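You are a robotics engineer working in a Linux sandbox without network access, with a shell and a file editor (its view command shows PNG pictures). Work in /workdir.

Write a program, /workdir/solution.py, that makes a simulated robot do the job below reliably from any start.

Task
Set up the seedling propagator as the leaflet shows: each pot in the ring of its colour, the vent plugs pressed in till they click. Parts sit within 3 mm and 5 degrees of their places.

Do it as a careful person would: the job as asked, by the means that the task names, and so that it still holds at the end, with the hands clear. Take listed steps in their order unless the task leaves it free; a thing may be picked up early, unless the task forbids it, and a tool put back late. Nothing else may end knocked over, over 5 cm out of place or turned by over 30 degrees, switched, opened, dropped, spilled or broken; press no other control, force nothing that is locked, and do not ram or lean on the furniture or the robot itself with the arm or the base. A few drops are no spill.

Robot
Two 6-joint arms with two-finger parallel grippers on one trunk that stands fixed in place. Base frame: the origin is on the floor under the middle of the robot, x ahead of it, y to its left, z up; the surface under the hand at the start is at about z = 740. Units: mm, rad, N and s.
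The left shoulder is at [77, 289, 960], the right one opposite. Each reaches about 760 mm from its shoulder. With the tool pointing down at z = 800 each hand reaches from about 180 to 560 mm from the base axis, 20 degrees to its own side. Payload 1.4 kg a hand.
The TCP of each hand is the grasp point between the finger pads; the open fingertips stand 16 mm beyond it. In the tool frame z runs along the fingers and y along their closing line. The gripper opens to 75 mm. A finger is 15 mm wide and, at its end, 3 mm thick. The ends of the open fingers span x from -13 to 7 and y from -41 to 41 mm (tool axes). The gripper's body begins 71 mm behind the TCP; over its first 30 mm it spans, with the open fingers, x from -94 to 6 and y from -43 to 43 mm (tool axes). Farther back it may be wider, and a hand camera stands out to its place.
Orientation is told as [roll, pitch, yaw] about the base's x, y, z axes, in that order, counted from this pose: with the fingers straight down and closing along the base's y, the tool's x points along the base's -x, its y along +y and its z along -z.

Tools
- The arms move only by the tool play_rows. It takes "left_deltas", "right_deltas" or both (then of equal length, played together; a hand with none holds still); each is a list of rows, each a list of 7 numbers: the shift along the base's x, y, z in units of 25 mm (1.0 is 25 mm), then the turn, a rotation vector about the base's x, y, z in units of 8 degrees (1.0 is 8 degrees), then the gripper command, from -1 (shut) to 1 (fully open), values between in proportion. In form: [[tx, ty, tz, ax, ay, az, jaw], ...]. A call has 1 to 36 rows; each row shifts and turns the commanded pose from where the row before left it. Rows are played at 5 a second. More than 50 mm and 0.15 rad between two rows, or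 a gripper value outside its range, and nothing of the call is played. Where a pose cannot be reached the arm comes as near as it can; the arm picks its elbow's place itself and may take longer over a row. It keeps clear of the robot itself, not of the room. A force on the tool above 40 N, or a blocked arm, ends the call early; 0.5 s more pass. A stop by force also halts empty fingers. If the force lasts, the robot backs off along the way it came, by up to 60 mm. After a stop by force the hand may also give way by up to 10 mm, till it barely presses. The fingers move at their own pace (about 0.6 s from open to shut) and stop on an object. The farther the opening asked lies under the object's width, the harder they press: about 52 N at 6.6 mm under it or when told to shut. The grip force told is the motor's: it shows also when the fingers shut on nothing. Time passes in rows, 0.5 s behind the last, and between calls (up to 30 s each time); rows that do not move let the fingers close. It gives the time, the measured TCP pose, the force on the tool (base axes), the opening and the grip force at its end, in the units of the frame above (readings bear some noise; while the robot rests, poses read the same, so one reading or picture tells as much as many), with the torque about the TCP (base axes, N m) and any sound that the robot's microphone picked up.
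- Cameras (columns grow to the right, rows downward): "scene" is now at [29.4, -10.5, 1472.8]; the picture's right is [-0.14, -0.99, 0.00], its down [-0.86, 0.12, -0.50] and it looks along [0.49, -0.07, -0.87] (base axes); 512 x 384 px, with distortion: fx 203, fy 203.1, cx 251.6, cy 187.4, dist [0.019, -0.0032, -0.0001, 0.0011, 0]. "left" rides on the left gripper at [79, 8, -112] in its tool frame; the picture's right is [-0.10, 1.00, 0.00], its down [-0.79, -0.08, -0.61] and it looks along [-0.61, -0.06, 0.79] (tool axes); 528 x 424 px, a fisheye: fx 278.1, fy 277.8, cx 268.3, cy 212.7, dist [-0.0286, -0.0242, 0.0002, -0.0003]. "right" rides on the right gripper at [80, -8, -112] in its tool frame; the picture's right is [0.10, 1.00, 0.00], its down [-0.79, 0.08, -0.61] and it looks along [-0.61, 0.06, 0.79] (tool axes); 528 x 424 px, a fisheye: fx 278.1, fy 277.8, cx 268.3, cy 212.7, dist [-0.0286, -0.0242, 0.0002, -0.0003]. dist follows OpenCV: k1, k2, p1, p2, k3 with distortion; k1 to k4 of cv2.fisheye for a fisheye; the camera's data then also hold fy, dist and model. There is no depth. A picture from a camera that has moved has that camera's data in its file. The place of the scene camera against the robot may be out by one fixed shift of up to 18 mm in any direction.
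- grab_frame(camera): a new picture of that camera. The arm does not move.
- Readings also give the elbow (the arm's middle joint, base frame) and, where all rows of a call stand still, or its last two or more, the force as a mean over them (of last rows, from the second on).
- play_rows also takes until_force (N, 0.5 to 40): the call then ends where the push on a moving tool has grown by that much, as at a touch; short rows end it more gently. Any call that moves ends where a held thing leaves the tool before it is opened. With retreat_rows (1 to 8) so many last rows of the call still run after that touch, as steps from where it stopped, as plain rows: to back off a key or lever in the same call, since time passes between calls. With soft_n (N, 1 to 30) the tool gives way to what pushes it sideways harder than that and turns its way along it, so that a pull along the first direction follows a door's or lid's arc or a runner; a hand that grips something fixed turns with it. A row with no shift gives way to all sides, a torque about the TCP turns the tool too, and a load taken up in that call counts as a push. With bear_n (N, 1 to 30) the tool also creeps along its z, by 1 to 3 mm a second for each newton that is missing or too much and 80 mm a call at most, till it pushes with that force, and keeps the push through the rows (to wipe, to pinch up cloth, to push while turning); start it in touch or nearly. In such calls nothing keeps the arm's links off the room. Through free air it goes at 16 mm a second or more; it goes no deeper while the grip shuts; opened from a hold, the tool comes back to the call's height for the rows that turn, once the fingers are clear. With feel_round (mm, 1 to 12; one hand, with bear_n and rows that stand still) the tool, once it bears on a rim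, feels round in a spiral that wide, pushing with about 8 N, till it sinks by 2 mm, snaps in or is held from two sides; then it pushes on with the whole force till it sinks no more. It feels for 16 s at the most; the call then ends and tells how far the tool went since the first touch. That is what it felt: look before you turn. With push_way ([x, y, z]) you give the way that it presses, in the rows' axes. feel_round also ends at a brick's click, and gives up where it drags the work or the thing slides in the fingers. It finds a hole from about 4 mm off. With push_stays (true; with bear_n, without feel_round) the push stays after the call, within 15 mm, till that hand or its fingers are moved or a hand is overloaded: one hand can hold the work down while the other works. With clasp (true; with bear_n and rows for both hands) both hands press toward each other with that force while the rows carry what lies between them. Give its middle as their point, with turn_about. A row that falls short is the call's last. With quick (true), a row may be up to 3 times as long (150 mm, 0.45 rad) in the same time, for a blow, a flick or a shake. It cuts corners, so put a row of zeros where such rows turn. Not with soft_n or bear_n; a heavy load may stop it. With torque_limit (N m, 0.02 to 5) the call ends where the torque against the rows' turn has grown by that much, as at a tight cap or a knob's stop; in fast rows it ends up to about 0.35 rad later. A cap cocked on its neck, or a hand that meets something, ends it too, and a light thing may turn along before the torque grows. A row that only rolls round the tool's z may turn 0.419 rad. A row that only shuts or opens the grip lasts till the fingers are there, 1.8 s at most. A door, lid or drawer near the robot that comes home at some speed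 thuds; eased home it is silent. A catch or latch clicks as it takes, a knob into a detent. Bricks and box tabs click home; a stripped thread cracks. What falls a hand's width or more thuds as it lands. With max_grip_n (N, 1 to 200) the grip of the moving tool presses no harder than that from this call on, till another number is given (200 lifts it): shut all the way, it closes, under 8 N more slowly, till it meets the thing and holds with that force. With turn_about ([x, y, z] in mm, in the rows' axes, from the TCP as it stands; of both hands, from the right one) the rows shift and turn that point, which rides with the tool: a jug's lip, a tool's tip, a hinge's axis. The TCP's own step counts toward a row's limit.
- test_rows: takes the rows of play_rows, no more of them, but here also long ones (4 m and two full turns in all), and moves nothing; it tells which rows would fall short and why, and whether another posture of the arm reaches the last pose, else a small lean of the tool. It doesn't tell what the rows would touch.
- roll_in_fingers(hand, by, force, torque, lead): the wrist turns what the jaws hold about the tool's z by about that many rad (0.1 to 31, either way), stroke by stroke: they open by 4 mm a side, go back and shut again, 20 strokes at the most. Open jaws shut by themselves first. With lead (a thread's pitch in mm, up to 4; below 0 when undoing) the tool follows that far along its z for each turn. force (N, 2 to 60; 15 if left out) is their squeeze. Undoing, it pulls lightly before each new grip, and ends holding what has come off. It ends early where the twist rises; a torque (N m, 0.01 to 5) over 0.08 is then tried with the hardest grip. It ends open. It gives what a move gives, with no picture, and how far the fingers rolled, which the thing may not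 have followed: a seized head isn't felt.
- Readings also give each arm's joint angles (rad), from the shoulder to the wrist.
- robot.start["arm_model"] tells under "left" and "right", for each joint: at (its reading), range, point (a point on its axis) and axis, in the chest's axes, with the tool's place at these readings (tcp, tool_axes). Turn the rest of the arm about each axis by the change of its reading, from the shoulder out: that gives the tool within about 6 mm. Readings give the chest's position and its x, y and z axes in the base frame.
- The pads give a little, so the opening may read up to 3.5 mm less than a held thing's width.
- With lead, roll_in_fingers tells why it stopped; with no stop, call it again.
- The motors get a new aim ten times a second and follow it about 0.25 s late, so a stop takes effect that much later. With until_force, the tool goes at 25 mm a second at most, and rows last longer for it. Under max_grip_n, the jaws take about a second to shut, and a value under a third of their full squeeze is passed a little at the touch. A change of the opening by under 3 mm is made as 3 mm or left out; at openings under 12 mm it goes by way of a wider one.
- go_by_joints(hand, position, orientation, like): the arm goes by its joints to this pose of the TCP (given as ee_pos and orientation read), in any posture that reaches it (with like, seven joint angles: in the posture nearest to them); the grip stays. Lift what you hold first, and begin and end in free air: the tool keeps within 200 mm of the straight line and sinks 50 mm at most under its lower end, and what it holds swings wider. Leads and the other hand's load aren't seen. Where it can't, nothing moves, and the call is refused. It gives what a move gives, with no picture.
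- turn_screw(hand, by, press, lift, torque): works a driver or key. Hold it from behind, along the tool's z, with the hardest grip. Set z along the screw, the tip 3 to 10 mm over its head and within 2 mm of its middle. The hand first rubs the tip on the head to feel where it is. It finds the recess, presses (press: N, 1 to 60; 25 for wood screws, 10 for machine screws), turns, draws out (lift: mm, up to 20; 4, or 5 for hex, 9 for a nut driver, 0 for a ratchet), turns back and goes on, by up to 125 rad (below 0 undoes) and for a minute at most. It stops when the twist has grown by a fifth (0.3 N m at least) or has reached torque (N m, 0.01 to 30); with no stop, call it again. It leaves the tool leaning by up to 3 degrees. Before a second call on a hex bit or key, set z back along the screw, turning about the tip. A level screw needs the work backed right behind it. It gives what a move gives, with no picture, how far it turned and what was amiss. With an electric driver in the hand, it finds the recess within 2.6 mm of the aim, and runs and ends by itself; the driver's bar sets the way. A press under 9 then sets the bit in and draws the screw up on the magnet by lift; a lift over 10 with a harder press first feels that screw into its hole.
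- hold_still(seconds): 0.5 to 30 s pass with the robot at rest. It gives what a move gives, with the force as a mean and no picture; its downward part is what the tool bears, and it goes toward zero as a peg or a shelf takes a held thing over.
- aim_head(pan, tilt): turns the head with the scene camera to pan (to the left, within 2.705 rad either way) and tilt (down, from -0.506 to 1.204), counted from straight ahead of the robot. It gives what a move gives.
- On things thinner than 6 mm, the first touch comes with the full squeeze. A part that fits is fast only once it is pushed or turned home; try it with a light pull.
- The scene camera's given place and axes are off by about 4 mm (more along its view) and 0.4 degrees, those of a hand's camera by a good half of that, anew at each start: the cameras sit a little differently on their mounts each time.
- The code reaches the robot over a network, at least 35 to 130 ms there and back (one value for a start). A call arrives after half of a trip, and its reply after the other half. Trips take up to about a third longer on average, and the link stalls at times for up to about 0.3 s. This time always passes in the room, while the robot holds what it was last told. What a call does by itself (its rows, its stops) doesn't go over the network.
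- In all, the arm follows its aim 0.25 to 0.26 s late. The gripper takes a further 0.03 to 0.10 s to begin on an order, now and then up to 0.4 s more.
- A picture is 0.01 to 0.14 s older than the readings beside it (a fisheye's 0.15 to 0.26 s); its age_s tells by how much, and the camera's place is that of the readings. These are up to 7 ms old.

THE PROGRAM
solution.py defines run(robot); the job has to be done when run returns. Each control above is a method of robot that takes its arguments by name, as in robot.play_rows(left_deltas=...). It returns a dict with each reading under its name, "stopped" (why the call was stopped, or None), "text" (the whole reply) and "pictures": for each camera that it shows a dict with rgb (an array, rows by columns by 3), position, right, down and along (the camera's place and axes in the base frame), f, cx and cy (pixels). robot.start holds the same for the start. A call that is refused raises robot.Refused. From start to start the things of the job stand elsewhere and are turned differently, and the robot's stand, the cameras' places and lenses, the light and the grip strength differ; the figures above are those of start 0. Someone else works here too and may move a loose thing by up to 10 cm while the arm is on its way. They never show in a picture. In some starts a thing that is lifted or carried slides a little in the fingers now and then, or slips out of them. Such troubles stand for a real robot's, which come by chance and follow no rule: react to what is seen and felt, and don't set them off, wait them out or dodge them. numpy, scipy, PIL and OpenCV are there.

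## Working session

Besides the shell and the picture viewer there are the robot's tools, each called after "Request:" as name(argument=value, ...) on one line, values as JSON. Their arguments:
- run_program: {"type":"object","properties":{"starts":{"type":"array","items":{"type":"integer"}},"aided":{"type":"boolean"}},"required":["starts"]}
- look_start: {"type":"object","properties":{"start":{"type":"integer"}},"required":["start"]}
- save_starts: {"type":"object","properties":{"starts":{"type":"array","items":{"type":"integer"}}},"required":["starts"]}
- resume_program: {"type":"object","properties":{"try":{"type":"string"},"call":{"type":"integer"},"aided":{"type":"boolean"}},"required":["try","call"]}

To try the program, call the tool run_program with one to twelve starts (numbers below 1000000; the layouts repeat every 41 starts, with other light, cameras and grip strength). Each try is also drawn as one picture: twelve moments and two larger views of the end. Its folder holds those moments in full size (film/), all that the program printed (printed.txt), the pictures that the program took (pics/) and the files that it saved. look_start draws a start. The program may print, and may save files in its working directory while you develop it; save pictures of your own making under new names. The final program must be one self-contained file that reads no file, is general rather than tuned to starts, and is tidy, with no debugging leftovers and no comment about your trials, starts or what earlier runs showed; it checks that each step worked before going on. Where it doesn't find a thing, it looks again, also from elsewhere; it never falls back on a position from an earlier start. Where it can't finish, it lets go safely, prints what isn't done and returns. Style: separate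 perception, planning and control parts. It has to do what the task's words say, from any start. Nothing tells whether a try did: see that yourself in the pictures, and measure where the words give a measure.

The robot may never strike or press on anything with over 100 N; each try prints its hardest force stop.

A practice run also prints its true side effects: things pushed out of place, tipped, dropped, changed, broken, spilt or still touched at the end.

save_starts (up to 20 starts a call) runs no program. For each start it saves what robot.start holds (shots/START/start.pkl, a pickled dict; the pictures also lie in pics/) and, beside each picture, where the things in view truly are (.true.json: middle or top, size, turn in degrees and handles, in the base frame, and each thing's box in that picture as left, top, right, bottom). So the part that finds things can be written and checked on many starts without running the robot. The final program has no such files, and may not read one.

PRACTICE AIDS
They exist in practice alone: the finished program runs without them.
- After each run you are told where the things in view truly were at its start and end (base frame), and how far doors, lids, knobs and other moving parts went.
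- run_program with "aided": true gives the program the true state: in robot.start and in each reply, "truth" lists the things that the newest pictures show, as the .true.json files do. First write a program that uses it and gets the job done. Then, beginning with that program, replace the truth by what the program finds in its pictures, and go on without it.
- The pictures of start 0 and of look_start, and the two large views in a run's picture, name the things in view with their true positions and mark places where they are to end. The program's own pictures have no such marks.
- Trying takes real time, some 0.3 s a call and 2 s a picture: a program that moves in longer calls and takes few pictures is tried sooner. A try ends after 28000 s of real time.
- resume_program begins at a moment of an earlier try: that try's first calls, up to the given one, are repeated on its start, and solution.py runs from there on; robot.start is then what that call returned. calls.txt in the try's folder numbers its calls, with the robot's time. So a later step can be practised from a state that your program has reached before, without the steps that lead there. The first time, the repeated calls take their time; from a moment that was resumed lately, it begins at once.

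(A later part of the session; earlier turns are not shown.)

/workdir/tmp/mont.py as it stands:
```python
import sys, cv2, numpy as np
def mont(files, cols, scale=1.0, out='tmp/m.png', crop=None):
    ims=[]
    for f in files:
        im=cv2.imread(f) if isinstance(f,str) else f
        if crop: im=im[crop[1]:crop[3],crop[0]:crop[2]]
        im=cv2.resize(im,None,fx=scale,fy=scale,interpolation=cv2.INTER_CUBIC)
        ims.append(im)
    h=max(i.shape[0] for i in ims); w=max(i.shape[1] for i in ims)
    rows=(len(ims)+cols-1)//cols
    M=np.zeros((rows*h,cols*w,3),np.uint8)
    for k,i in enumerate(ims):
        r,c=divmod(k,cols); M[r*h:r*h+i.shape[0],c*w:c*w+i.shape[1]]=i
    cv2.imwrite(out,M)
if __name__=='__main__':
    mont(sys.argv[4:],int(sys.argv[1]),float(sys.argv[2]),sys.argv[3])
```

View /workdir/runs/004_start3/film.png

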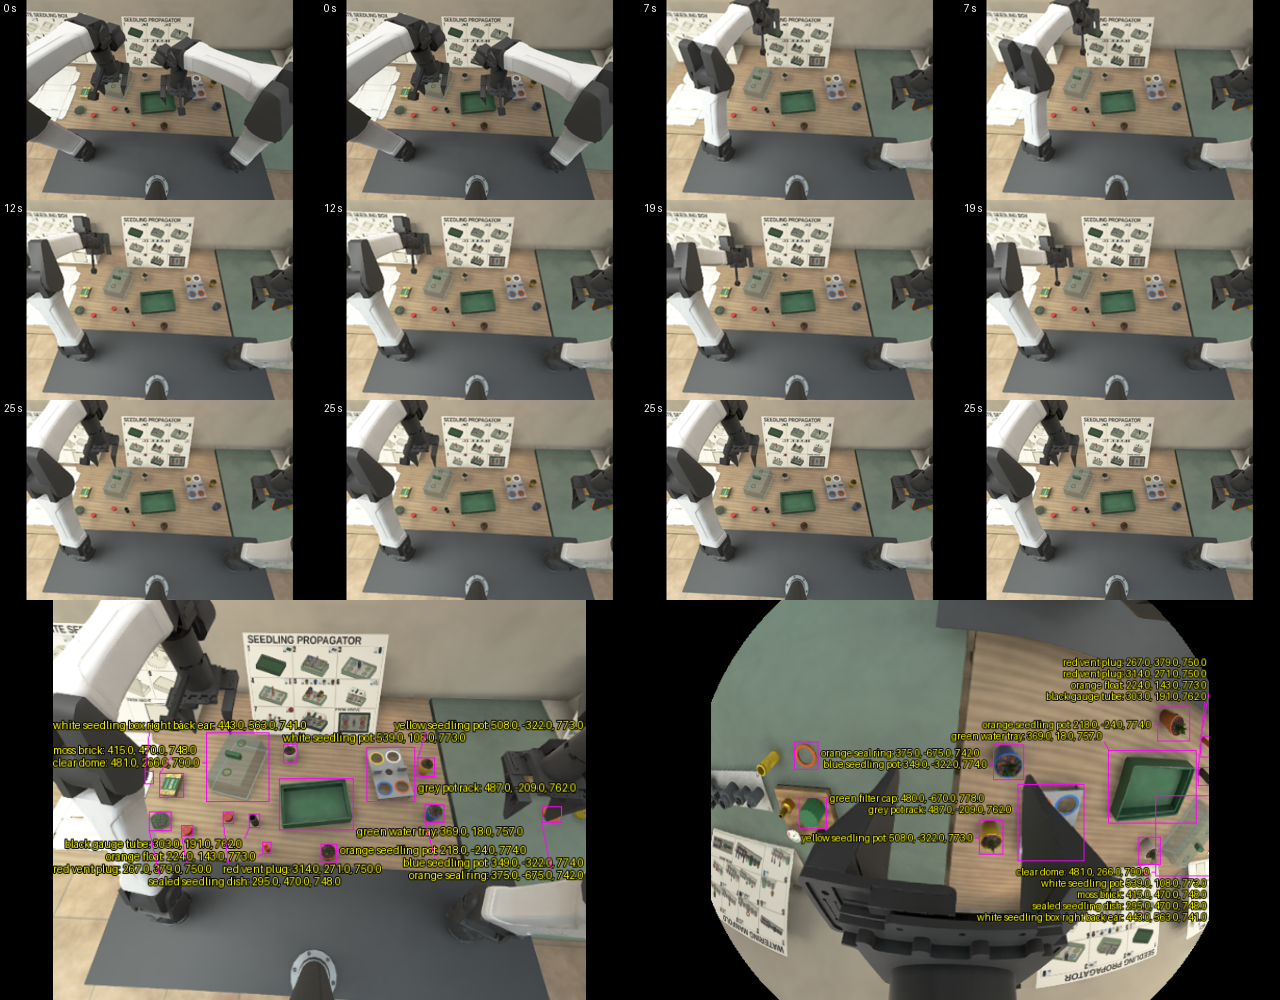

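```bash
cd /workdir; cat > tmp/kin.py <<'E'
import numpy as np, pickle
from scipy.spatial.transform import Rotation as Rot
np.set_printoptions(precision=3, suppress=True, linewidth=160)
R0=np.diag([-1.,1,-1])
def rodr(a,t):
    K=np.array([[0,-a[2],a[1]],[a[2],0,-a[0]],[-a[1],a[0],0]])
    return np.eye(3)+np.sin(t)*K+(1-np.cos(t))*K@K
class Kin:
    def __init__(s,start,side):
        m=start['arm_model'][side]; idx=[0,1,3,4,5,6]; s.idx=idx
        c=np.array(start['chest position'])
        s.q0=np.array(m['at'])[idx]; s.rng=np.array(m['range'])[idx]
        s.pt=np.array(m['point'])[idx]+c; s.ax=np.array(m['axis'])[idx]; s.ax/=np.linalg.norm(s.ax,axis=1)[:,None]
        s.tcp=np.array(m['tcp'])+c; s.R=np.array(m['tool_axes']).T
    def fk(s,q,full=False):
        R=np.eye(3); t=np.zeros(3); P=[];A=[]
        for i in range(6):
            P.append(R@s.pt[i]+t); A.append(R@s.ax[i])
            Ri=rodr(s.ax[i],q[i]-s.q0[i]); t=t+R@(s.pt[i]-Ri@s.pt[i]); R=R@Ri
        if full: return R@s.tcp+t,R@s.R,np.array(P),np.array(A)
        return R@s.tcp+t,R@s.R
if __name__=='__main__':
  for st in [0,1,3]:
    S=pickle.load(open(f'shots/{st}/start.pkl','rb'))
    for side in ['left','right']:
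        k=Kin(S,side)
        for q in [[0,0,np.pi/2,0,np.pi/2,0]]:
            p,R,P,A=k.fk(q,True); print(side,p,'\n',R,'\n',np.c_[P,A])
E
python3 tmp/kin.py; python3 - <<'E'
import pickle
for s in range(30):
    S=pickle.load(open(f'/workdir/shots/{s}/start.pkl','rb'))
    print(s,S['left_ee_pos'],S['right_ee_pos'],S['chest position'],S['head pan, tilt'],S['scene']['f'],S['left']['f'],S['right']['f'],S['scene']['position'])
E
python3 tmp/mont.py 2 1.5 tmp/m.png runs/004_start3/pics/00{5,7}_left.png runs/004_start3/pics/0{16,23}_left.png
```

```text
left [ 565.228  300.107 1240.077] 
 [[-0. -0.  1.]
 [ 0.  1.  0.]
 [-1.  0. -0.]] 
 [[  59.9    300.1    919.3      0.       0.      -1.   ]
 [  79.897  300.113  960.2     -0.       1.       0.   ]
 [  79.927  300.121 1224.198   -0.       1.       0.   ]
 [ 324.954  300.079 1284.158   -0.       1.       0.   ]
 [ 398.888  300.162 1323.617    0.       0.       1.   ]
 [ 434.161  300.08  1284.1     -1.      -0.       0.   ]]
right [ 565.213 -299.933 1240.228] 
 [[-0.  0.  1.]
 [ 0.  1. -0.]
 [-1.  0. -0.]] 
 [[  59.9   -299.9    919.3      0.       0.       1.   ]
 [  79.952 -299.886  960.2      0.       1.       0.   ]
 [  79.871 -299.875 1224.23     0.       1.       0.   ]
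 [ 324.93  -299.885 1284.254    0.       1.      -0.   ]
 [ 398.913 -299.885 1323.635   -0.       0.      -1.   ]
 [ 434.232 -299.864 1284.217    1.      -0.      -0.   ]]
left [ 565.303  299.869 1240.153] 
 [[-0.  0.  1.]
 [ 0.  1. -0.]
 [-1.  0. -0.]] 
 [[  60.     299.9    919.2      0.       0.      -1.   ]
 [  80.026  299.85   960.1      0.       1.       0.   ]
 [  80.052  299.86  1224.084    0.       1.       0.   ]
 [ 324.958  299.846 1284.128    0.       1.      -0.   ]
 [ 399.047  299.879 1323.605    0.      -0.       1.   ]
 [ 434.265  299.916 1284.178   -1.       0.       0.   ]]
right [ 565.284 -300.067 1240.153] 
 [[-0. -0.  1.]
 [-0.  1.  0.]
 [-1.  0. -0.]] 
 [[  60.    -300.1    919.2      0.       0.       1.   ]
 [  80.012 -300.035  960.1     -0.       1.       0.   ]
 [  79.976 -300.081 1224.087   -0.       1.       0.   ]
 [ 324.999 -300.067 1284.126   -0.       1.       0.   ]
 [ 399.047 -300.091 1323.665   -0.      -0.      -1.   ]
 [ 434.3   -300.048 1284.113    1.       0.      -0.   ]]
left [ 565.43   299.861 1239.937] 
 [[ 0.  0.  1.]
 [-0.  1. -0.]
 [-1. -0.  0.]] 
 [[  60.1    299.9    919.       0.       0.      -1.   ]
 [  80.112  299.874  959.9      0.       1.       0.   ]
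 [  80.102  299.873 1223.919    0.       1.      -0.   ]
 [ 325.123  299.853 1283.949    0.       1.      -0.   ]
 [ 399.207  299.89  1323.404   -0.       0.       1.   ]
 [ 434.426  299.85  1283.939   -1.       0.      -0.   ]]
right [ 565.413 -300.068 1239.849] 
 [[-0.  0.  1.]
 [ 0.  1. -0.]
 [-1.  0. -0.]] 
 [[  60.1   -300.1    919.       0.       0.       1.   ]
 [  80.114 -300.09   959.9     -0.       1.       0.   ]
 [  80.082 -300.063 1223.899   -0.       1.       0.   ]
 [ 325.115 -300.015 1283.913   -0.       1.       0.   ]
 [ 399.188 -300.068 1323.408   -0.      -0.      -1.   ]
 [ 434.417 -300.094 1283.866    1.      -0.      -0.   ]]Traceback (most recent call last):
  File "<stdin>", line 4, in <module>
KeyError: 'scene'
```

View /workdir/tmp/m.png

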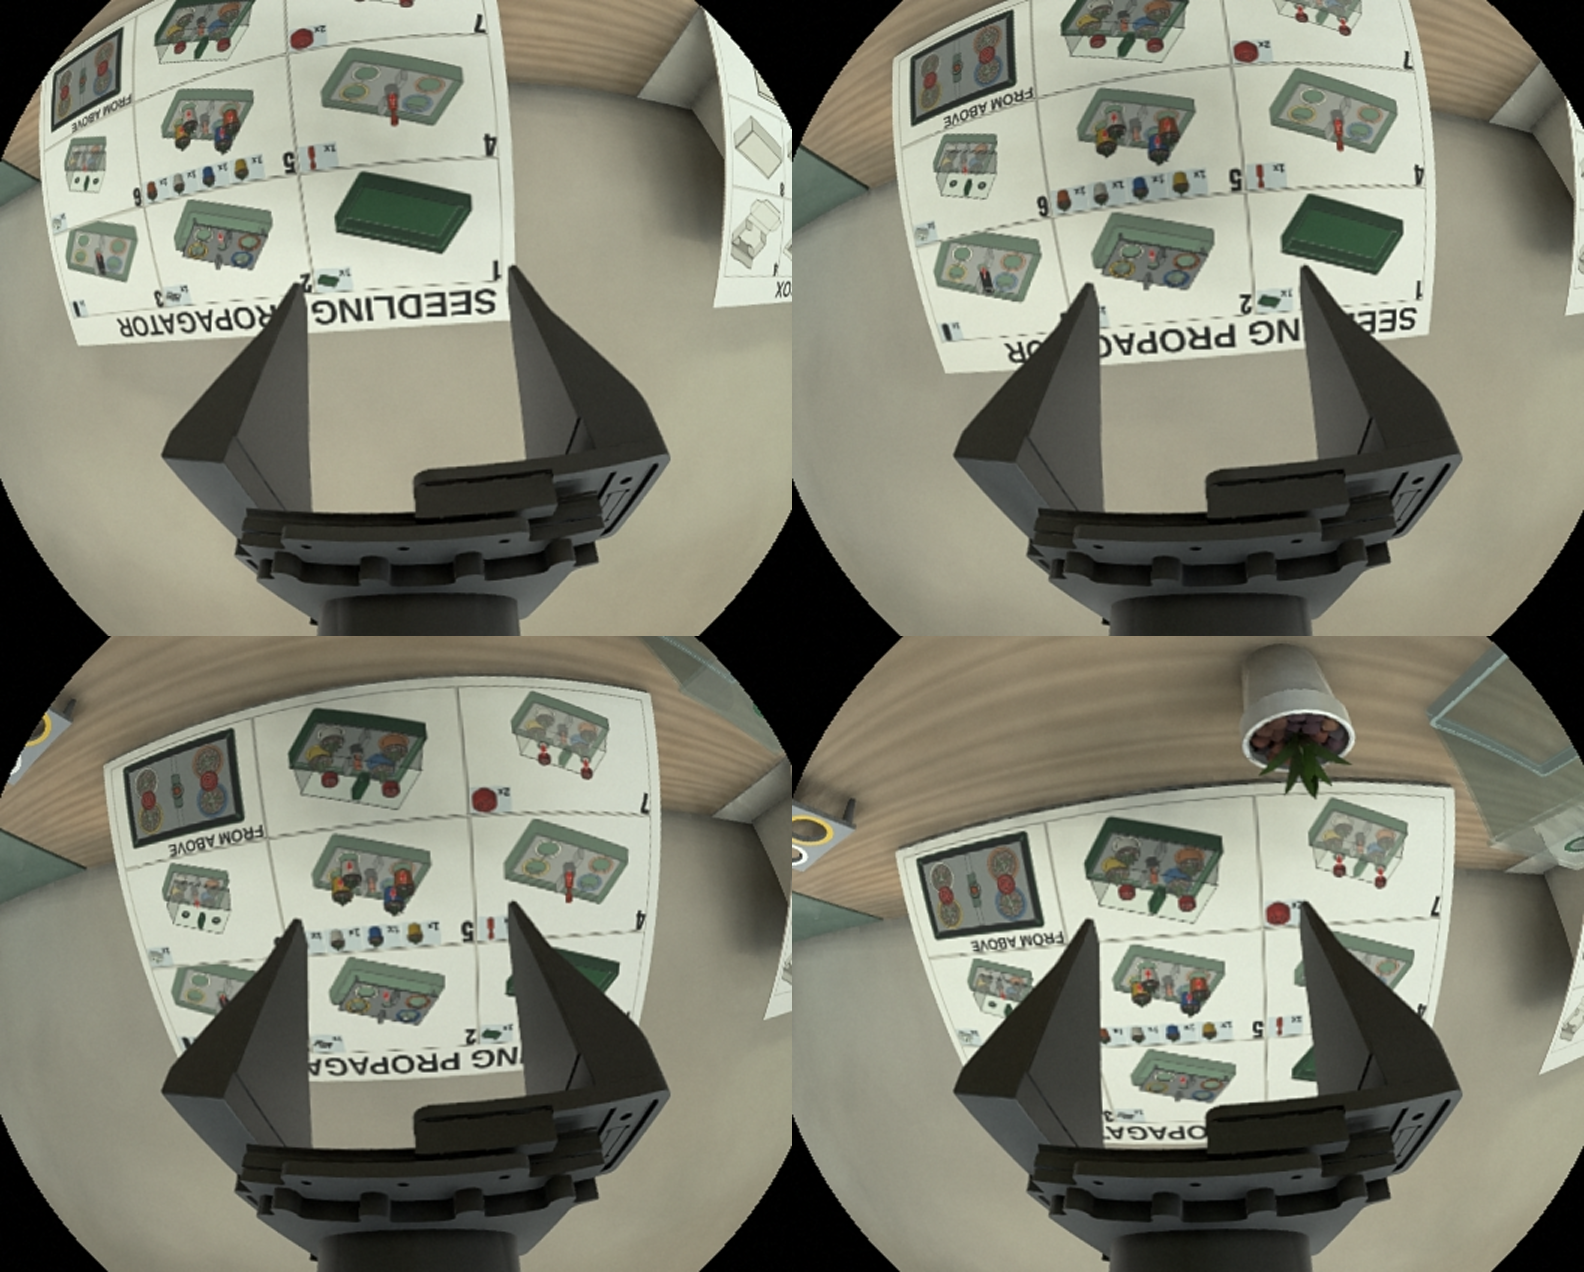

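```bash
cd /workdir; cat > tmp/base.py <<'E'
import numpy as np, cv2, json, pickle, time
from scipy.spatial.transform import Rotation as Rot
np.set_printoptions(precision=2, suppress=True, linewidth=160)
R0=np.diag([-1.,1,-1])
def Rof(o): return Rot.from_euler('xyz',o).as_matrix()@R0
def Rd(roll,pitch,yaw): return Rof(np.radians([roll,pitch,yaw]))
def rodr(a,t):
    K=np.array([[0,-a[2],a[1]],[a[2],0,-a[0]],[-a[1],a[0],0]])
    return np.eye(3)+np.sin(t)*K+(1-np.cos(t))*K@K
def Rz(t): return rodr([0,0,1.],t)
def Ry(t): return rodr([0,1.,0],t)
def Rx(t): return rodr([1.,0,0],t)
RNG=np.array([[-2.58309, 3.01942], [-1.53589, 2.05949], [0.03491, 3.05433], [-1.53589, 1.53589], [0.03491, 3.10669], [-2.05949, 2.05949]])
RT=np.array([[0,0,1.],[0,1,0],[-1,0,0]])
class Kin:
    def __init__(s,side):
        s.sg=1 if side=='left' else -1
        s.b=np.array([60.,300*s.sg,960])
    def fk(s,q,full=False):
        yaw=-s.sg*q[0]; A=Rz(yaw)
        sh=s.b+A@[20,0,0]; A=A@Ry(q[1]); el=sh+A@[0,0,264]
        A=A@Ry(q[2]-np.pi/2); w1=el+A@[245,0,60]
        A=A@Ry(q[3]); w=w1+A@[74,0,0]
        A=A@Rz(s.sg*(q[4]-np.pi/2))@Rx(-s.sg*q[5]); R=A@RT
        p=w+R@[44,0,166.3]
        return (p,R,sh,el,w1,w) if full else (p,R)
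    def ik(s,p,R):
        w=p-R@[44,0,166.3]; d=w-s.b; yaw=np.arctan2(d[1],d[0])
        M=Rz(-yaw)@R@RT.T
        b=np.arcsin(np.clip(M[1,0],-1,1)); th=np.arctan2(-M[2,0],M[0,0]); c=np.arctan2(-M[1,2],M[1,1])
        r=np.hypot(d[0],d[1])-20-74*np.cos(th); h=d[2]+74*np.sin(th)
        l1=264; l2=np.hypot(245,60); D=np.hypot(r,h)
        ce=(D*D-l1*l1-l2*l2)/(2*l1*l2)
        if abs(ce)>1: return None
        e=np.arccos(ce); q2=np.arctan2(r,h)-np.arctan2(l2*np.sin(e),l1+l2*np.cos(e))
        q3=e+np.arctan2(60,245)
        q4=th-q2-(q3-np.pi/2)
        return np.array([-s.sg*yaw,q2,q3,q4,np.pi/2+s.sg*b,-s.sg*c])
    def margin(s,p,R):
        q=s.ik(np.array(p,float),R)
        if q is None: return -1
        return min((q-RNG[:,0]).min(),(RNG[:,1]-q).min(),q[2]-0.24-0.15)
class Arm:
    def __init__(s,robot,name):
        s.r=robot; s.n=name; s.last=robot.start; s.k=Kin(name)
        s.p=np.array(robot.start[name+'_ee_pos']); s.R=Rof(robot.start[name+'_orientation']); s.jaw=robot.start[name+'_opening']/37.5-1
        s.jaw=float(np.clip(s.jaw,-1,1))
    def rows(s,p,R,jaw=None,step=40,rstep=0.13,tail=0):
        if jaw is None: jaw=s.jaw
        d=np.array(p)-s.p; rv=Rot.from_matrix(R@s.R.T).as_rotvec()
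        n=int(max(1,np.ceil(np.linalg.norm(d)/step),np.ceil(np.linalg.norm(rv)/rstep)))
        return [[*map(float,d/n/25),*map(float,np.degrees(rv)/n/8),jaw]]*n+[[0,0,0,0,0,0,jaw]]*tail
    def go(s,p,R=None,jaw=None,step=40,tail=0,show=True,**kw):
        if R is None: R=s.R
        m=s.k.margin(p,R)
        if m<0: print('unreachable',s.n,p,m); return None
        rows=s.rows(p,R,jaw,step,tail=tail)
        for i in range(0,len(rows),36):
            r=s.r.play_rows(**{s.n+'_deltas':rows[i:i+36]},**kw)
        s.p=np.array(p,float); s.R=R; s.last=r
        if jaw is not None: s.jaw=jaw
        e=np.array(r[s.n+'_ee_pos'])-s.p
        if show: print(s.n,'cmd',s.p,'err',e,'rot',np.degrees(Rot.from_matrix(Rof(r[s.n+'_orientation'])@R.T).as_rotvec()),'F',r[s.n+'_contact_force'],'op',r[s.n+'_opening'],r['stopped'],'t',r['time'])
        if np.linalg.norm(e)>20:
            print(r['text']); s.p=np.array(r[s.n+'_ee_pos']); s.R=Rof(r[s.n+'_orientation'])
        return r
E
cat > tmp/t.py <<'E'
exec(open('tmp/base.py').read())
for st in range(30):
    S=pickle.load(open(f'shots/{st}/start.pkl','rb'))
    out=[]
    for side in ['left','right']:
        k=Kin(side); q=np.array(S[side+'_joint angles'])[[0,1,3,4,5,6]]
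        p,R=k.fk(q)
        out+= [p-S[side+'_ee_pos'], k.ik(np.array(S[side+'_ee_pos']),Rof(S[side+'_orientation']))-q]
    P=S['pictures']
    print(st,S['left_ee_pos'],S['right_ee_pos'],abs(np.r_[out[0],out[2]]).max().round(2),abs(np.r_[out[1],out[3]]).max().round(3),S['head pan, tilt'],P['scene']['f'],P['left']['f'],P['right']['f'],P['scene']['position'])
for side in ['left']:
  k=Kin(side)
  for z in [750,790,830,870,920,1000]:
    o=[]
    for tilt in [0,10,20,30,40,50,60]:
        rs=[r for r in range(0,800,5) if k.margin([60+r,300,z],Rd(0,-tilt,0))>0.03]
        o.append((tilt,rs[0],rs[-1]))
    print(z,o)
E
python3 tmp/t.py
```

```text
0 [317.4, 99.1, 963.0] [259.5, -464.4, 959.5] 0.58 0.002 [-0.138, 1.049] 203.0 278.1 278.1 [  29.4  -10.5 1472.8]
1 [262.8, 70.4, 1008.7] [278.5, -183.5, 1010.0] 0.16 0.002 [-0.206, 0.99] 242.8 278.1 278.1 [  33.2  -16.5 1477.4]
2 [270.0, -38.7, 964.9] [271.6, -285.1, 961.4] 0.43 0.002 [-0.339, 1.065] 204.6 278.1 278.1 [  24.7  -24.8 1471.7]
3 [279.3, 185.2, 1010.8] [267.8, -58.7, 961.7] 0.43 0.002 [0.047, 1.101] 254.6 278.1 278.1 [  25.7    3.4 1468.9]
4 [269.5, 38.2, 963.8] [233.5, -494.8, 984.5] 0.28 0.002 [-0.152, 1.11] 258.5 278.1 278.1 [  24.3  -10.8 1468.3]
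5 [282.2, 438.1, 985.1] [241.8, -487.3, 1004.3] 0.27 0.001 [-0.284, 1.082] 198.3 278.1 278.1 [  24.4  -20.6 1470.3]
6 [319.6, 99.1, 963.0] [360.8, -225.4, 961.7] 0.25 0.002 [-0.152, 1.035] 202.1 278.1 278.1 [  30.3  -11.7 1473.8]
7 [304.9, 136.0, 963.0] [313.2, -116.5, 961.9] 0.48 0.002 [-0.171, 1.058] 265.6 278.1 278.1 [  28.3  -12.8 1472.2]
8 [287.9, 418.5, 998.6] [227.3, -502.2, 982.3] 0.16 0.001 [-0.202, 1.093] 239.8 278.1 278.1 [  24.9  -14.5 1469.5]
9 [292.6, 160.3, 1019.6] [273.4, -448.6, 958.5] 0.3 0.001 [0.086, 1.056] 227.2 278.1 278.1 [  29.4    6.4 1472.2]
10 [287.8, 169.9, 1021.3] [321.7, -95.2, 961.9] 0.34 0.003 [0.086, 1.086] 219.9 278.1 278.1 [  26.8    6.2 1470.1]
11 [311.2, 117.5, 961.7] [304.2, -134.3, 960.6] 0.33 0.001 [-0.096, 1.107] 269.9 278.1 278.1 [  25.    -6.9 1468.6]
12 [273.4, 22.2, 962.0] [292.0, -266.3, 1026.4] 0.37 0.003 [-0.26, 1.04] 235.1 278.1 278.1 [  28.2  -19.9 1473.5]
13 [292.2, 417.2, 960.3] [225.0, -504.0, 960.5] 0.4 0.001 [-0.469, 1.011] 196.3 278.1 278.1 [  24.6  -35.9 1475.7]
14 [273.4, 447.1, 960.8] [306.5, -130.5, 962.1] 0.43 0.002 [-0.162, 1.026] 220.8 278.1 278.1 [  30.9  -12.5 1474.5]
15 [344.1, 243.9, 1015.3] [290.2, -417.8, 959.2] 0.84 0.002 [-0.01, 0.941] 210.3 278.1 278.1 [  38.5   -0.8 1481.4]
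16 [314.9, 117.2, 961.9] [325.8, -221.0, 961.6] 0.4 0.002 [-0.15, 1.08] 262.9 278.1 278.1 [  26.7  -11.  1470.4]
17 [308.3, 126.8, 962.3] [337.4, -203.1, 961.2] 0.53 0.002 [-0.216, 1.127] 236.9 278.1 278.1 [  21.8  -14.8 1467. ]
18 [272.0, 33.7, 963.2] [345.9, -190.1, 962.1] 0.55 0.001 [-0.305, 1.08] 202.3 278.1 278.1 [  24.1  -22.2 1470.4]
19 [335.7, 212.0, 961.9] [312.8, -110.4, 962.0] 0.2 0.001 [-0.075, 1.089] 210.5 278.1 278.1 [  26.6   -5.4 1469.8]
20 [321.3, 93.7, 962.3] [323.7, -225.5, 962.0] 0.54 0.001 [-0.216, 1.07] 253.1 278.1 278.1 [  26.7  -15.9 1471.2]
21 [296.2, 153.5, 1023.8] [313.9, -109.3, 962.1] 0.39 0.002 [-0.042, 1.07] 205.5 278.1 278.1 [  28.3   -3.1 1471.1]
22 [287.2, 424.3, 959.3] [337.6, -201.4, 961.7] 0.41 0.002 [-0.25, 0.967] 261.5 278.1 278.1 [  34.1  -20.4 1479.3]
23 [310.3, 122.8, 961.9] [268.0, -456.3, 960.2] 0.43 0.002 [-0.173, 1.014] 195.3 278.1 278.1 [  31.9  -13.6 1475.5]
24 [352.8, 176.3, 962.2] [259.3, -466.8, 961.0] 0.47 0.002 [-0.155, 1.065] 261.4 278.1 278.1 [  28.   -11.6 1471.6]
25 [283.2, 431.2, 1006.4] [349.8, -183.4, 961.9] 0.38 0.003 [-0.04, 1.08] 266.6 278.1 278.1 [  27.5   -3.  1470.4]
26 [296.7, 406.6, 956.3] [214.2, -508.2, 960.6] 0.54 0.002 [0.028, 1.091] 204.6 278.1 278.1 [  26.6    2.1 1469.6]
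27 [322.9, 86.2, 962.6] [224.5, -501.7, 1005.8] 0.25 0.002 [-0.302, 0.953] 243.3 278.1 278.1 [  33.8  -24.9 1480.4]
28 [271.7, 30.7, 962.9] [303.1, -252.0, 961.8] 0.33 0.002 [-0.19, 1.115] 197.5 278.1 278.1 [  23.2  -13.3 1467.9]
29 [274.6, 12.5, 963.1] [267.9, -289.0, 961.3] 0.23 0.002 [-0.457, 1.11] 269.4 278.1 278.1 [  17.7  -31.3 1468.3]
750 [(0, 65, 485), (10, 105, 530), (20, 150, 570), (30, 195, 615), (40, 235, 650), (50, 270, 685), (60, 330, 715)]
790 [(0, 40, 485), (10, 75, 525), (20, 125, 570), (30, 175, 610), (40, 225, 650), (50, 270, 685), (60, 300, 720)]
830 [(0, 0, 475), (10, 0, 515), (20, 35, 560), (30, 80, 605), (40, 185, 645), (50, 250, 685), (60, 295, 715)]
870 [(0, 0, 465), (10, 5, 505), (20, 20, 550), (30, 60, 595), (40, 110, 640), (50, 155, 680), (60, 270, 715)]
920 [(0, 15, 435), (10, 20, 490), (20, 30, 530), (30, 50, 575), (40, 80, 625), (50, 130, 665), (60, 175, 705)]
1000 [(0, 110, 340), (10, 85, 430), (20, 70, 490), (30, 55, 535), (40, 75, 585), (50, 100, 635), (60, 125, 680)]
```

```bash
cd /workdir; cat tmp/base.py > solution.py; cat >> solution.py <<'E'
def safe_go(A,p,R,**kw):
    # via joint interpolation
    q0=A.k.ik(A.p,A.R); q1=A.k.ik(np.array(p,float),R)
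    if q1 is None or A.k.margin(p,R)<0.02: print('unreachable',p); return None
    n=int(max(1,np.ceil(abs(q1-q0).max()/0.06)))
    rows=[]; pp,RR=A.p,A.R
    for i in range(1,n+1):
        pn,Rn=A.k.fk(q0+(q1-q0)*i/n)
        rows.append([*map(float,(pn-pp)/25),*map(float,np.degrees(Rot.from_matrix(Rn@RR.T).as_rotvec())/8),A.jaw]); pp,RR=pn,Rn
    rows+=[[0,0,0,0,0,0,A.jaw]]*2
    for i in range(0,len(rows),36): r=A.r.play_rows(**{A.n+'_deltas':rows[i:i+36]})
    A.p=np.array(p,float); A.R=R
    e=np.array(r[A.n+'_ee_pos'])-A.p
    print(A.n,A.p,e,r['stopped'])
    if np.linalg.norm(e)>20:
        print(r['text']); A.p=np.array(r[A.n+'_ee_pos']); A.R=Rof(r[A.n+'_orientation'])
    return r
def run(robot):
    T=robot.start['truth']
    L=Arm(robot,'left'); R=Arm(robot,'right')
    safe_go(R,[250,-400,1000],Rd(0,0,0))
    def shot(A,p,Rm,up=None):
        if safe_go(A,p,Rm) is not None:
            g=robot.grab_frame(camera=A.n); print('   ',g['text'][:80])
    safe_go(L,[450,200,1050],Rd(0,-45,0))
    for x,z in [(715,1040),(672,950),(630,868)]:
        for y in [190,50]:
            yaw=np.degrees(np.arctan2(y-300,x-160))
            shot(L,[x-10,y,z],Rz(np.radians(yaw))@Rd(0,-55,0))
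        safe_go(L,[x-40,200,z+20],Rd(0,-55,0))
    safe_go(L,[450,250,1000],Rd(0,-10,0))
    # dome
    for p,Rm in [([481,266,900],Rd(0,0,0)),([500,266,870],Rd(0,-10,0)),([420,266,900],Rd(0,0,0)),([400,266,870],Rd(0,-30,0)),([380,266,830],Rd(0,-40,0)),([380,266,900],Rd(0,0,0)),([470,240,900],Rd(0,0,-80)),([450,160,900],Rd(0,0,70)),([380,266,900],Rd(0,0,0))]:
        shot(L,p,Rm)
    # plug, tube, float
    for p,Rm in [([334,271,810],Rd(0,0,0)),([364,271,790],Rd(0,0,0)),([364,271,795],Rd(0,-25,0)),([330,191,830],Rd(0,0,0)),([350,191,820],Rd(0,-25,0)),([250,143,850],Rd(0,0,-30)),([270,143,840],Rd(0,-25,-30)),([300,143,900],Rd(0,0,-30)),([380,18,850],Rd(0,0,-40))]:
        shot(L,p,Rm)
    safe_go(L,[300,400,1000],Rd(0,0,0))
    safe_go(R,[450,-209,1000],Rd(0,0,0))
    for p,Rm in [([487,-209,860],Rd(0,0,0)),([510,-209,830],Rd(0,0,0)),([450,-209,830],Rd(0,-25,0)),([420,-209,820],Rd(0,-45,0)),([450,-209,900],Rd(0,0,0)),([480,-190,830],Rd(0,0,90)),([480,-190,830],Rz(1.57)@Rd(0,-30,0)),([450,-209,900],Rd(0,0,0)),([370,-322,860],Rd(0,0,0)),([390,-322,850],Rd(0,-30,0)),([380,-100,900],Rd(0,0,30)),([380,18,830],Rd(0,0,60)),([380,18,830],Rz(1.)@Rd(0,-30,0)),([380,-100,950],Rd(0,0,30))]:
        shot(R,p,Rm)
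    safe_go(R,[450,-100,1050],Rz(0.3)@Rd(0,-45,0))
    for x,z in [(715,1040),(672,950),(630,868)]:
        for y in [-110]:
            yaw=np.degrees(np.arctan2(y+300,x-160))
            shot(R,[x,y,z],Rz(np.radians(yaw))@Rd(0,-55,0))
    safe_go(R,[450,-100,1050],Rz(0.3)@Rd(0,-45,0))
E
```

```text
(no output)
```

Request:
run_program(starts=[3], aided=true)

```text
start 3: the program ran to its end; ended at 178 s after 86 calls; force stops 0; side effects: none; picture: runs/005_start3/film.png
truly, at the start (base frame, mm): green water tray middle [369.0, 18.0, 757.0], turned 99.0 degrees; grey pot rack middle [487.0, -209.0, 762.0], turned 9.0 degrees; clear dome middle [481.0, 266.0, 790.0], turned -12.0 degrees; orange seedling pot middle [218.0, -24.0, 774.0], turned -53.0 degrees; white seedling pot middle [539.0, 108.0, 773.0], turned 93.0 degrees; blue seedling pot middle [349.0, -322.0, 774.0], turned -42.0 degrees; yellow seedling pot middle [508.0, -322.0, 773.0], turned 95.0 degrees; black gauge tube middle [303.0, 191.0, 762.0], turned 166.0 degrees; orange float middle [224.0, 143.0, 773.0], turned 108.0 degrees; red vent plug middle [314.0, 271.0, 750.0], turned 133.0 degrees; red vent plug middle [267.0, 379.0, 750.0], turned -50.0 degrees; sealed seedling dish middle [295.0, 470.0, 748.0], turned 90.0 degrees; moss brick middle [415.0, 470.0, 748.0], turned -2.0 degrees
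truly, at the end (base frame, mm): green water tray middle [369.0, 18.0, 757.0], turned 99.0 degrees; grey pot rack middle [487.0, -209.0, 762.0], turned 9.0 degrees; clear dome middle [494.0, 267.0, 790.0], turned -12.0 degrees; orange seedling pot middle [218.0, -24.0, 774.0], turned -53.0 degrees; white seedling pot middle [539.0, 108.0, 773.0], turned 93.0 degrees; blue seedling pot middle [349.0, -322.0, 774.0], turned -42.0 degrees; yellow seedling pot middle [508.0, -322.0, 773.0], turned 95.0 degrees; black gauge tube middle [303.0, 191.0, 762.0], turned 166.0 degrees; orange float middle [224.0, 143.0, 773.0], turned 108.0 degrees; red vent plug middle [314.0, 271.0, 750.0], turned 133.0 degrees; red vent plug middle [267.0, 379.0, 750.0], turned -50.0 degrees; sealed seedling dish middle [295.0, 470.0, 748.0], turned 90.0 degrees; moss brick middle [415.0, 470.0, 748.0], turned -2.0 degrees; white seedling box right front ear middle [267.0, 563.0, 741.0], turned to -0.0 degrees (shut 90.0, open 0.0); white seedling box right side middle [356.0, 563.0, 741.0], turned to 0.0 degrees (shut 90.0, open 0.0); white seedling box right back ear middle [443.0, 563.0, 741.0], turned to 0.0 degrees (shut 90.0, open 0.0)
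truly, parts that move: white seedling box right lid wing turns from 90 (shut) to 0 (open) degrees: 0 at the start, 0 to 0 on the way, 0 at the end; white seedling box right back ear turns from 90 (shut) to 0 (open) degrees: 0 at the start, 0 to 0 on the way, 0 at the end; white seedling box right side turns from 90 (shut) to 0 (open) degrees: 0 at the start, 0 to 0 on the way, 0 at the end; white seedling box right front ear turns from 90 (shut) to 0 (open) degrees: -0 at the start, -0 to -0 on the way, -0 at the end
, 1040]
left [ 675.  200. 1060.] [-0.8 -2.8  7.8] None
left [662. 190. 950.] [-0.1 -0.9 -9.9] None
    taken
left [662.  50. 950.] [1.5 2.7 7.6] None
    taken
left [632. 200. 970.] [-0.7 -2.  -9.1] None
left [620. 190. 868.] [ 1.6 -0.9 10.2] None
    taken
left [620.  50. 868.] [-1.4  0.2  6.6] None
    taken
left [590. 200. 888.] [-0.5 -2.7 -5.5] None
left [ 450.  250. 1000.] [-1.6 -0.9 -6.9] None
left [481. 266. 900.] [-3.2 -1.4  4.9] None
    taken
left [500. 266. 870.] [-2.5 -2.1 -5.5] None
    taken
left [420. 266. 900.] [ 4.3  1.1 -3.1] None
    taken
left [400. 266. 870.] [-0.6 -0.2 -2.2] None
    taken
left [380. 266. 830.] [ 5.1 -1.3  4.3] None
    taken
left [380. 266. 900.] [-1.4 -0.8  0.1] None
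    taken
left [470. 240. 900.] [-0.8  1.6  3.7] None
    taken
left [450. 160. 900.] [-1.4  0.1 -3.9] None
    taken
left [380. 266. 900.] [-0.6 -2.2 -1.4] None
    taken
left [334. 271. 810.] [-2.8 -0.1 -0.5] None
    taken
left [364. 271. 790.] [-4.7 -1.5  9.9] None
    taken
left [364. 271. 795.] [-3.   0.5 -2.6] None
    taken
left [330. 191. 830.] [-1.2  3.1  1.2] None
    taken
left [350. 191. 820.] [-1.8  1.4 -1.5] None
    taken
left [250. 143. 850.] [-2.3  1.6  0.1] None
    taken
left [270. 143. 840.] [-4.4 -1.5  0.1] None
    taken
left [300. 143. 900.] [-3.1  1.1  2.3] None
    taken
left [380.  18. 850.] [-1.4  2.   2.9] None
    taken
left [ 300.  400. 1000.] [ 2.2  0.4 -2.4] None
unreachable [450, -209, 1000]
right [ 487. -209.  860.] [-2.3 -0.8  2.9] None
    taken
right [ 510. -209.  830.] [-1.3  1.7  2.9] None
    taken
right [ 450. -209.  830.] [-0.7  0.  -3.2] None
    taken
right [ 420. -209.  820.] [-1.  -1.1 -4.8] None
    taken
right [ 450. -209.  900.] [0.3 1.  1.9] None
    taken
right [ 480. -190.  830.] [ 1.2 -2.9  3.5] None
    taken
right [ 480. -190.  830.] [-1.5 -0.4 -6.8] None
    taken
right [ 450. -209.  900.] [ 0.4 -1.3  2.1] None
    taken
right [ 370. -322.  860.] [-0.6  1.6 -2.7] None
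    taken
right [ 390. -322.  850.] [ 1.  -0.5 -1.6] None
    taken
right [ 380. -100.  900.] [ 0.1 -0.3  1.5] None
    taken
right [380.  18. 830.] [-0.9 -1.8  4.1] None
    taken
right [380.  18. 830.] [-1.7 -0.9 -5.4] None
    taken
right [ 380. -100.  950.] [-2.2  0.7  1.7] None
    taken
right [ 450. -100. 1050.] [-0.8  2.4 -2.7] None
unreachable [715, -110, 1040]
right [ 672. -110.  950.] [-2.9 -1.   2.3] None
    taken
right [ 630. -110.  868.] [  0.2  -4.  -10.2] None
    taken
right [ 450. -100. 1050.] [ 2.1  0.6 -2.8] None
```

```bash
cd /workdir; ls runs/005_start3/pics/*.png | xargs -n1 basename | tr '\n' ' '; python3 - <<'E'
import sys,glob,cv2; sys.path.insert(0,'tmp')
from mont import mont
F=sorted(glob.glob('runs/005_start3/pics/*.png'))[3:]
print(len(F))
I=[cv2.rotate(cv2.imread(f),cv2.ROTATE_180) for f in F]
ids=[0,1,2,3,4,len(F)-2,len(F)-1]
mont([I[i] for i in [0,1,2,3]],2,2.2,'tmp/m.png',crop=(60,120,468,424))
mont([I[i] for i in [4,len(F)-2,len(F)-1]],2,2.2,'tmp/m2.png',crop=(60,120,468,424))
E
```

```text
000_left.png 000_right.png 000_scene.png 007_left.png 010_left.png 014_left.png 016_left.png 021_left.png 023_left.png 026_left.png 028_left.png 031_left.png 034_left.png 037_left.png 041_left.png 044_left.png 046_left.png 048_left.png 051_left.png 053_left.png 056_left.png 058_left.png 061_left.png 063_left.png 066_left.png 070_right.png 072_right.png 075_right.png 077_right.png 080_right.png 082_right.png 085_right.png 087_right.png 090_right.png 092_right.png 095_right.png 097_right.png 099_right.png 102_right.png 105_right.png 108_right.png 38
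```

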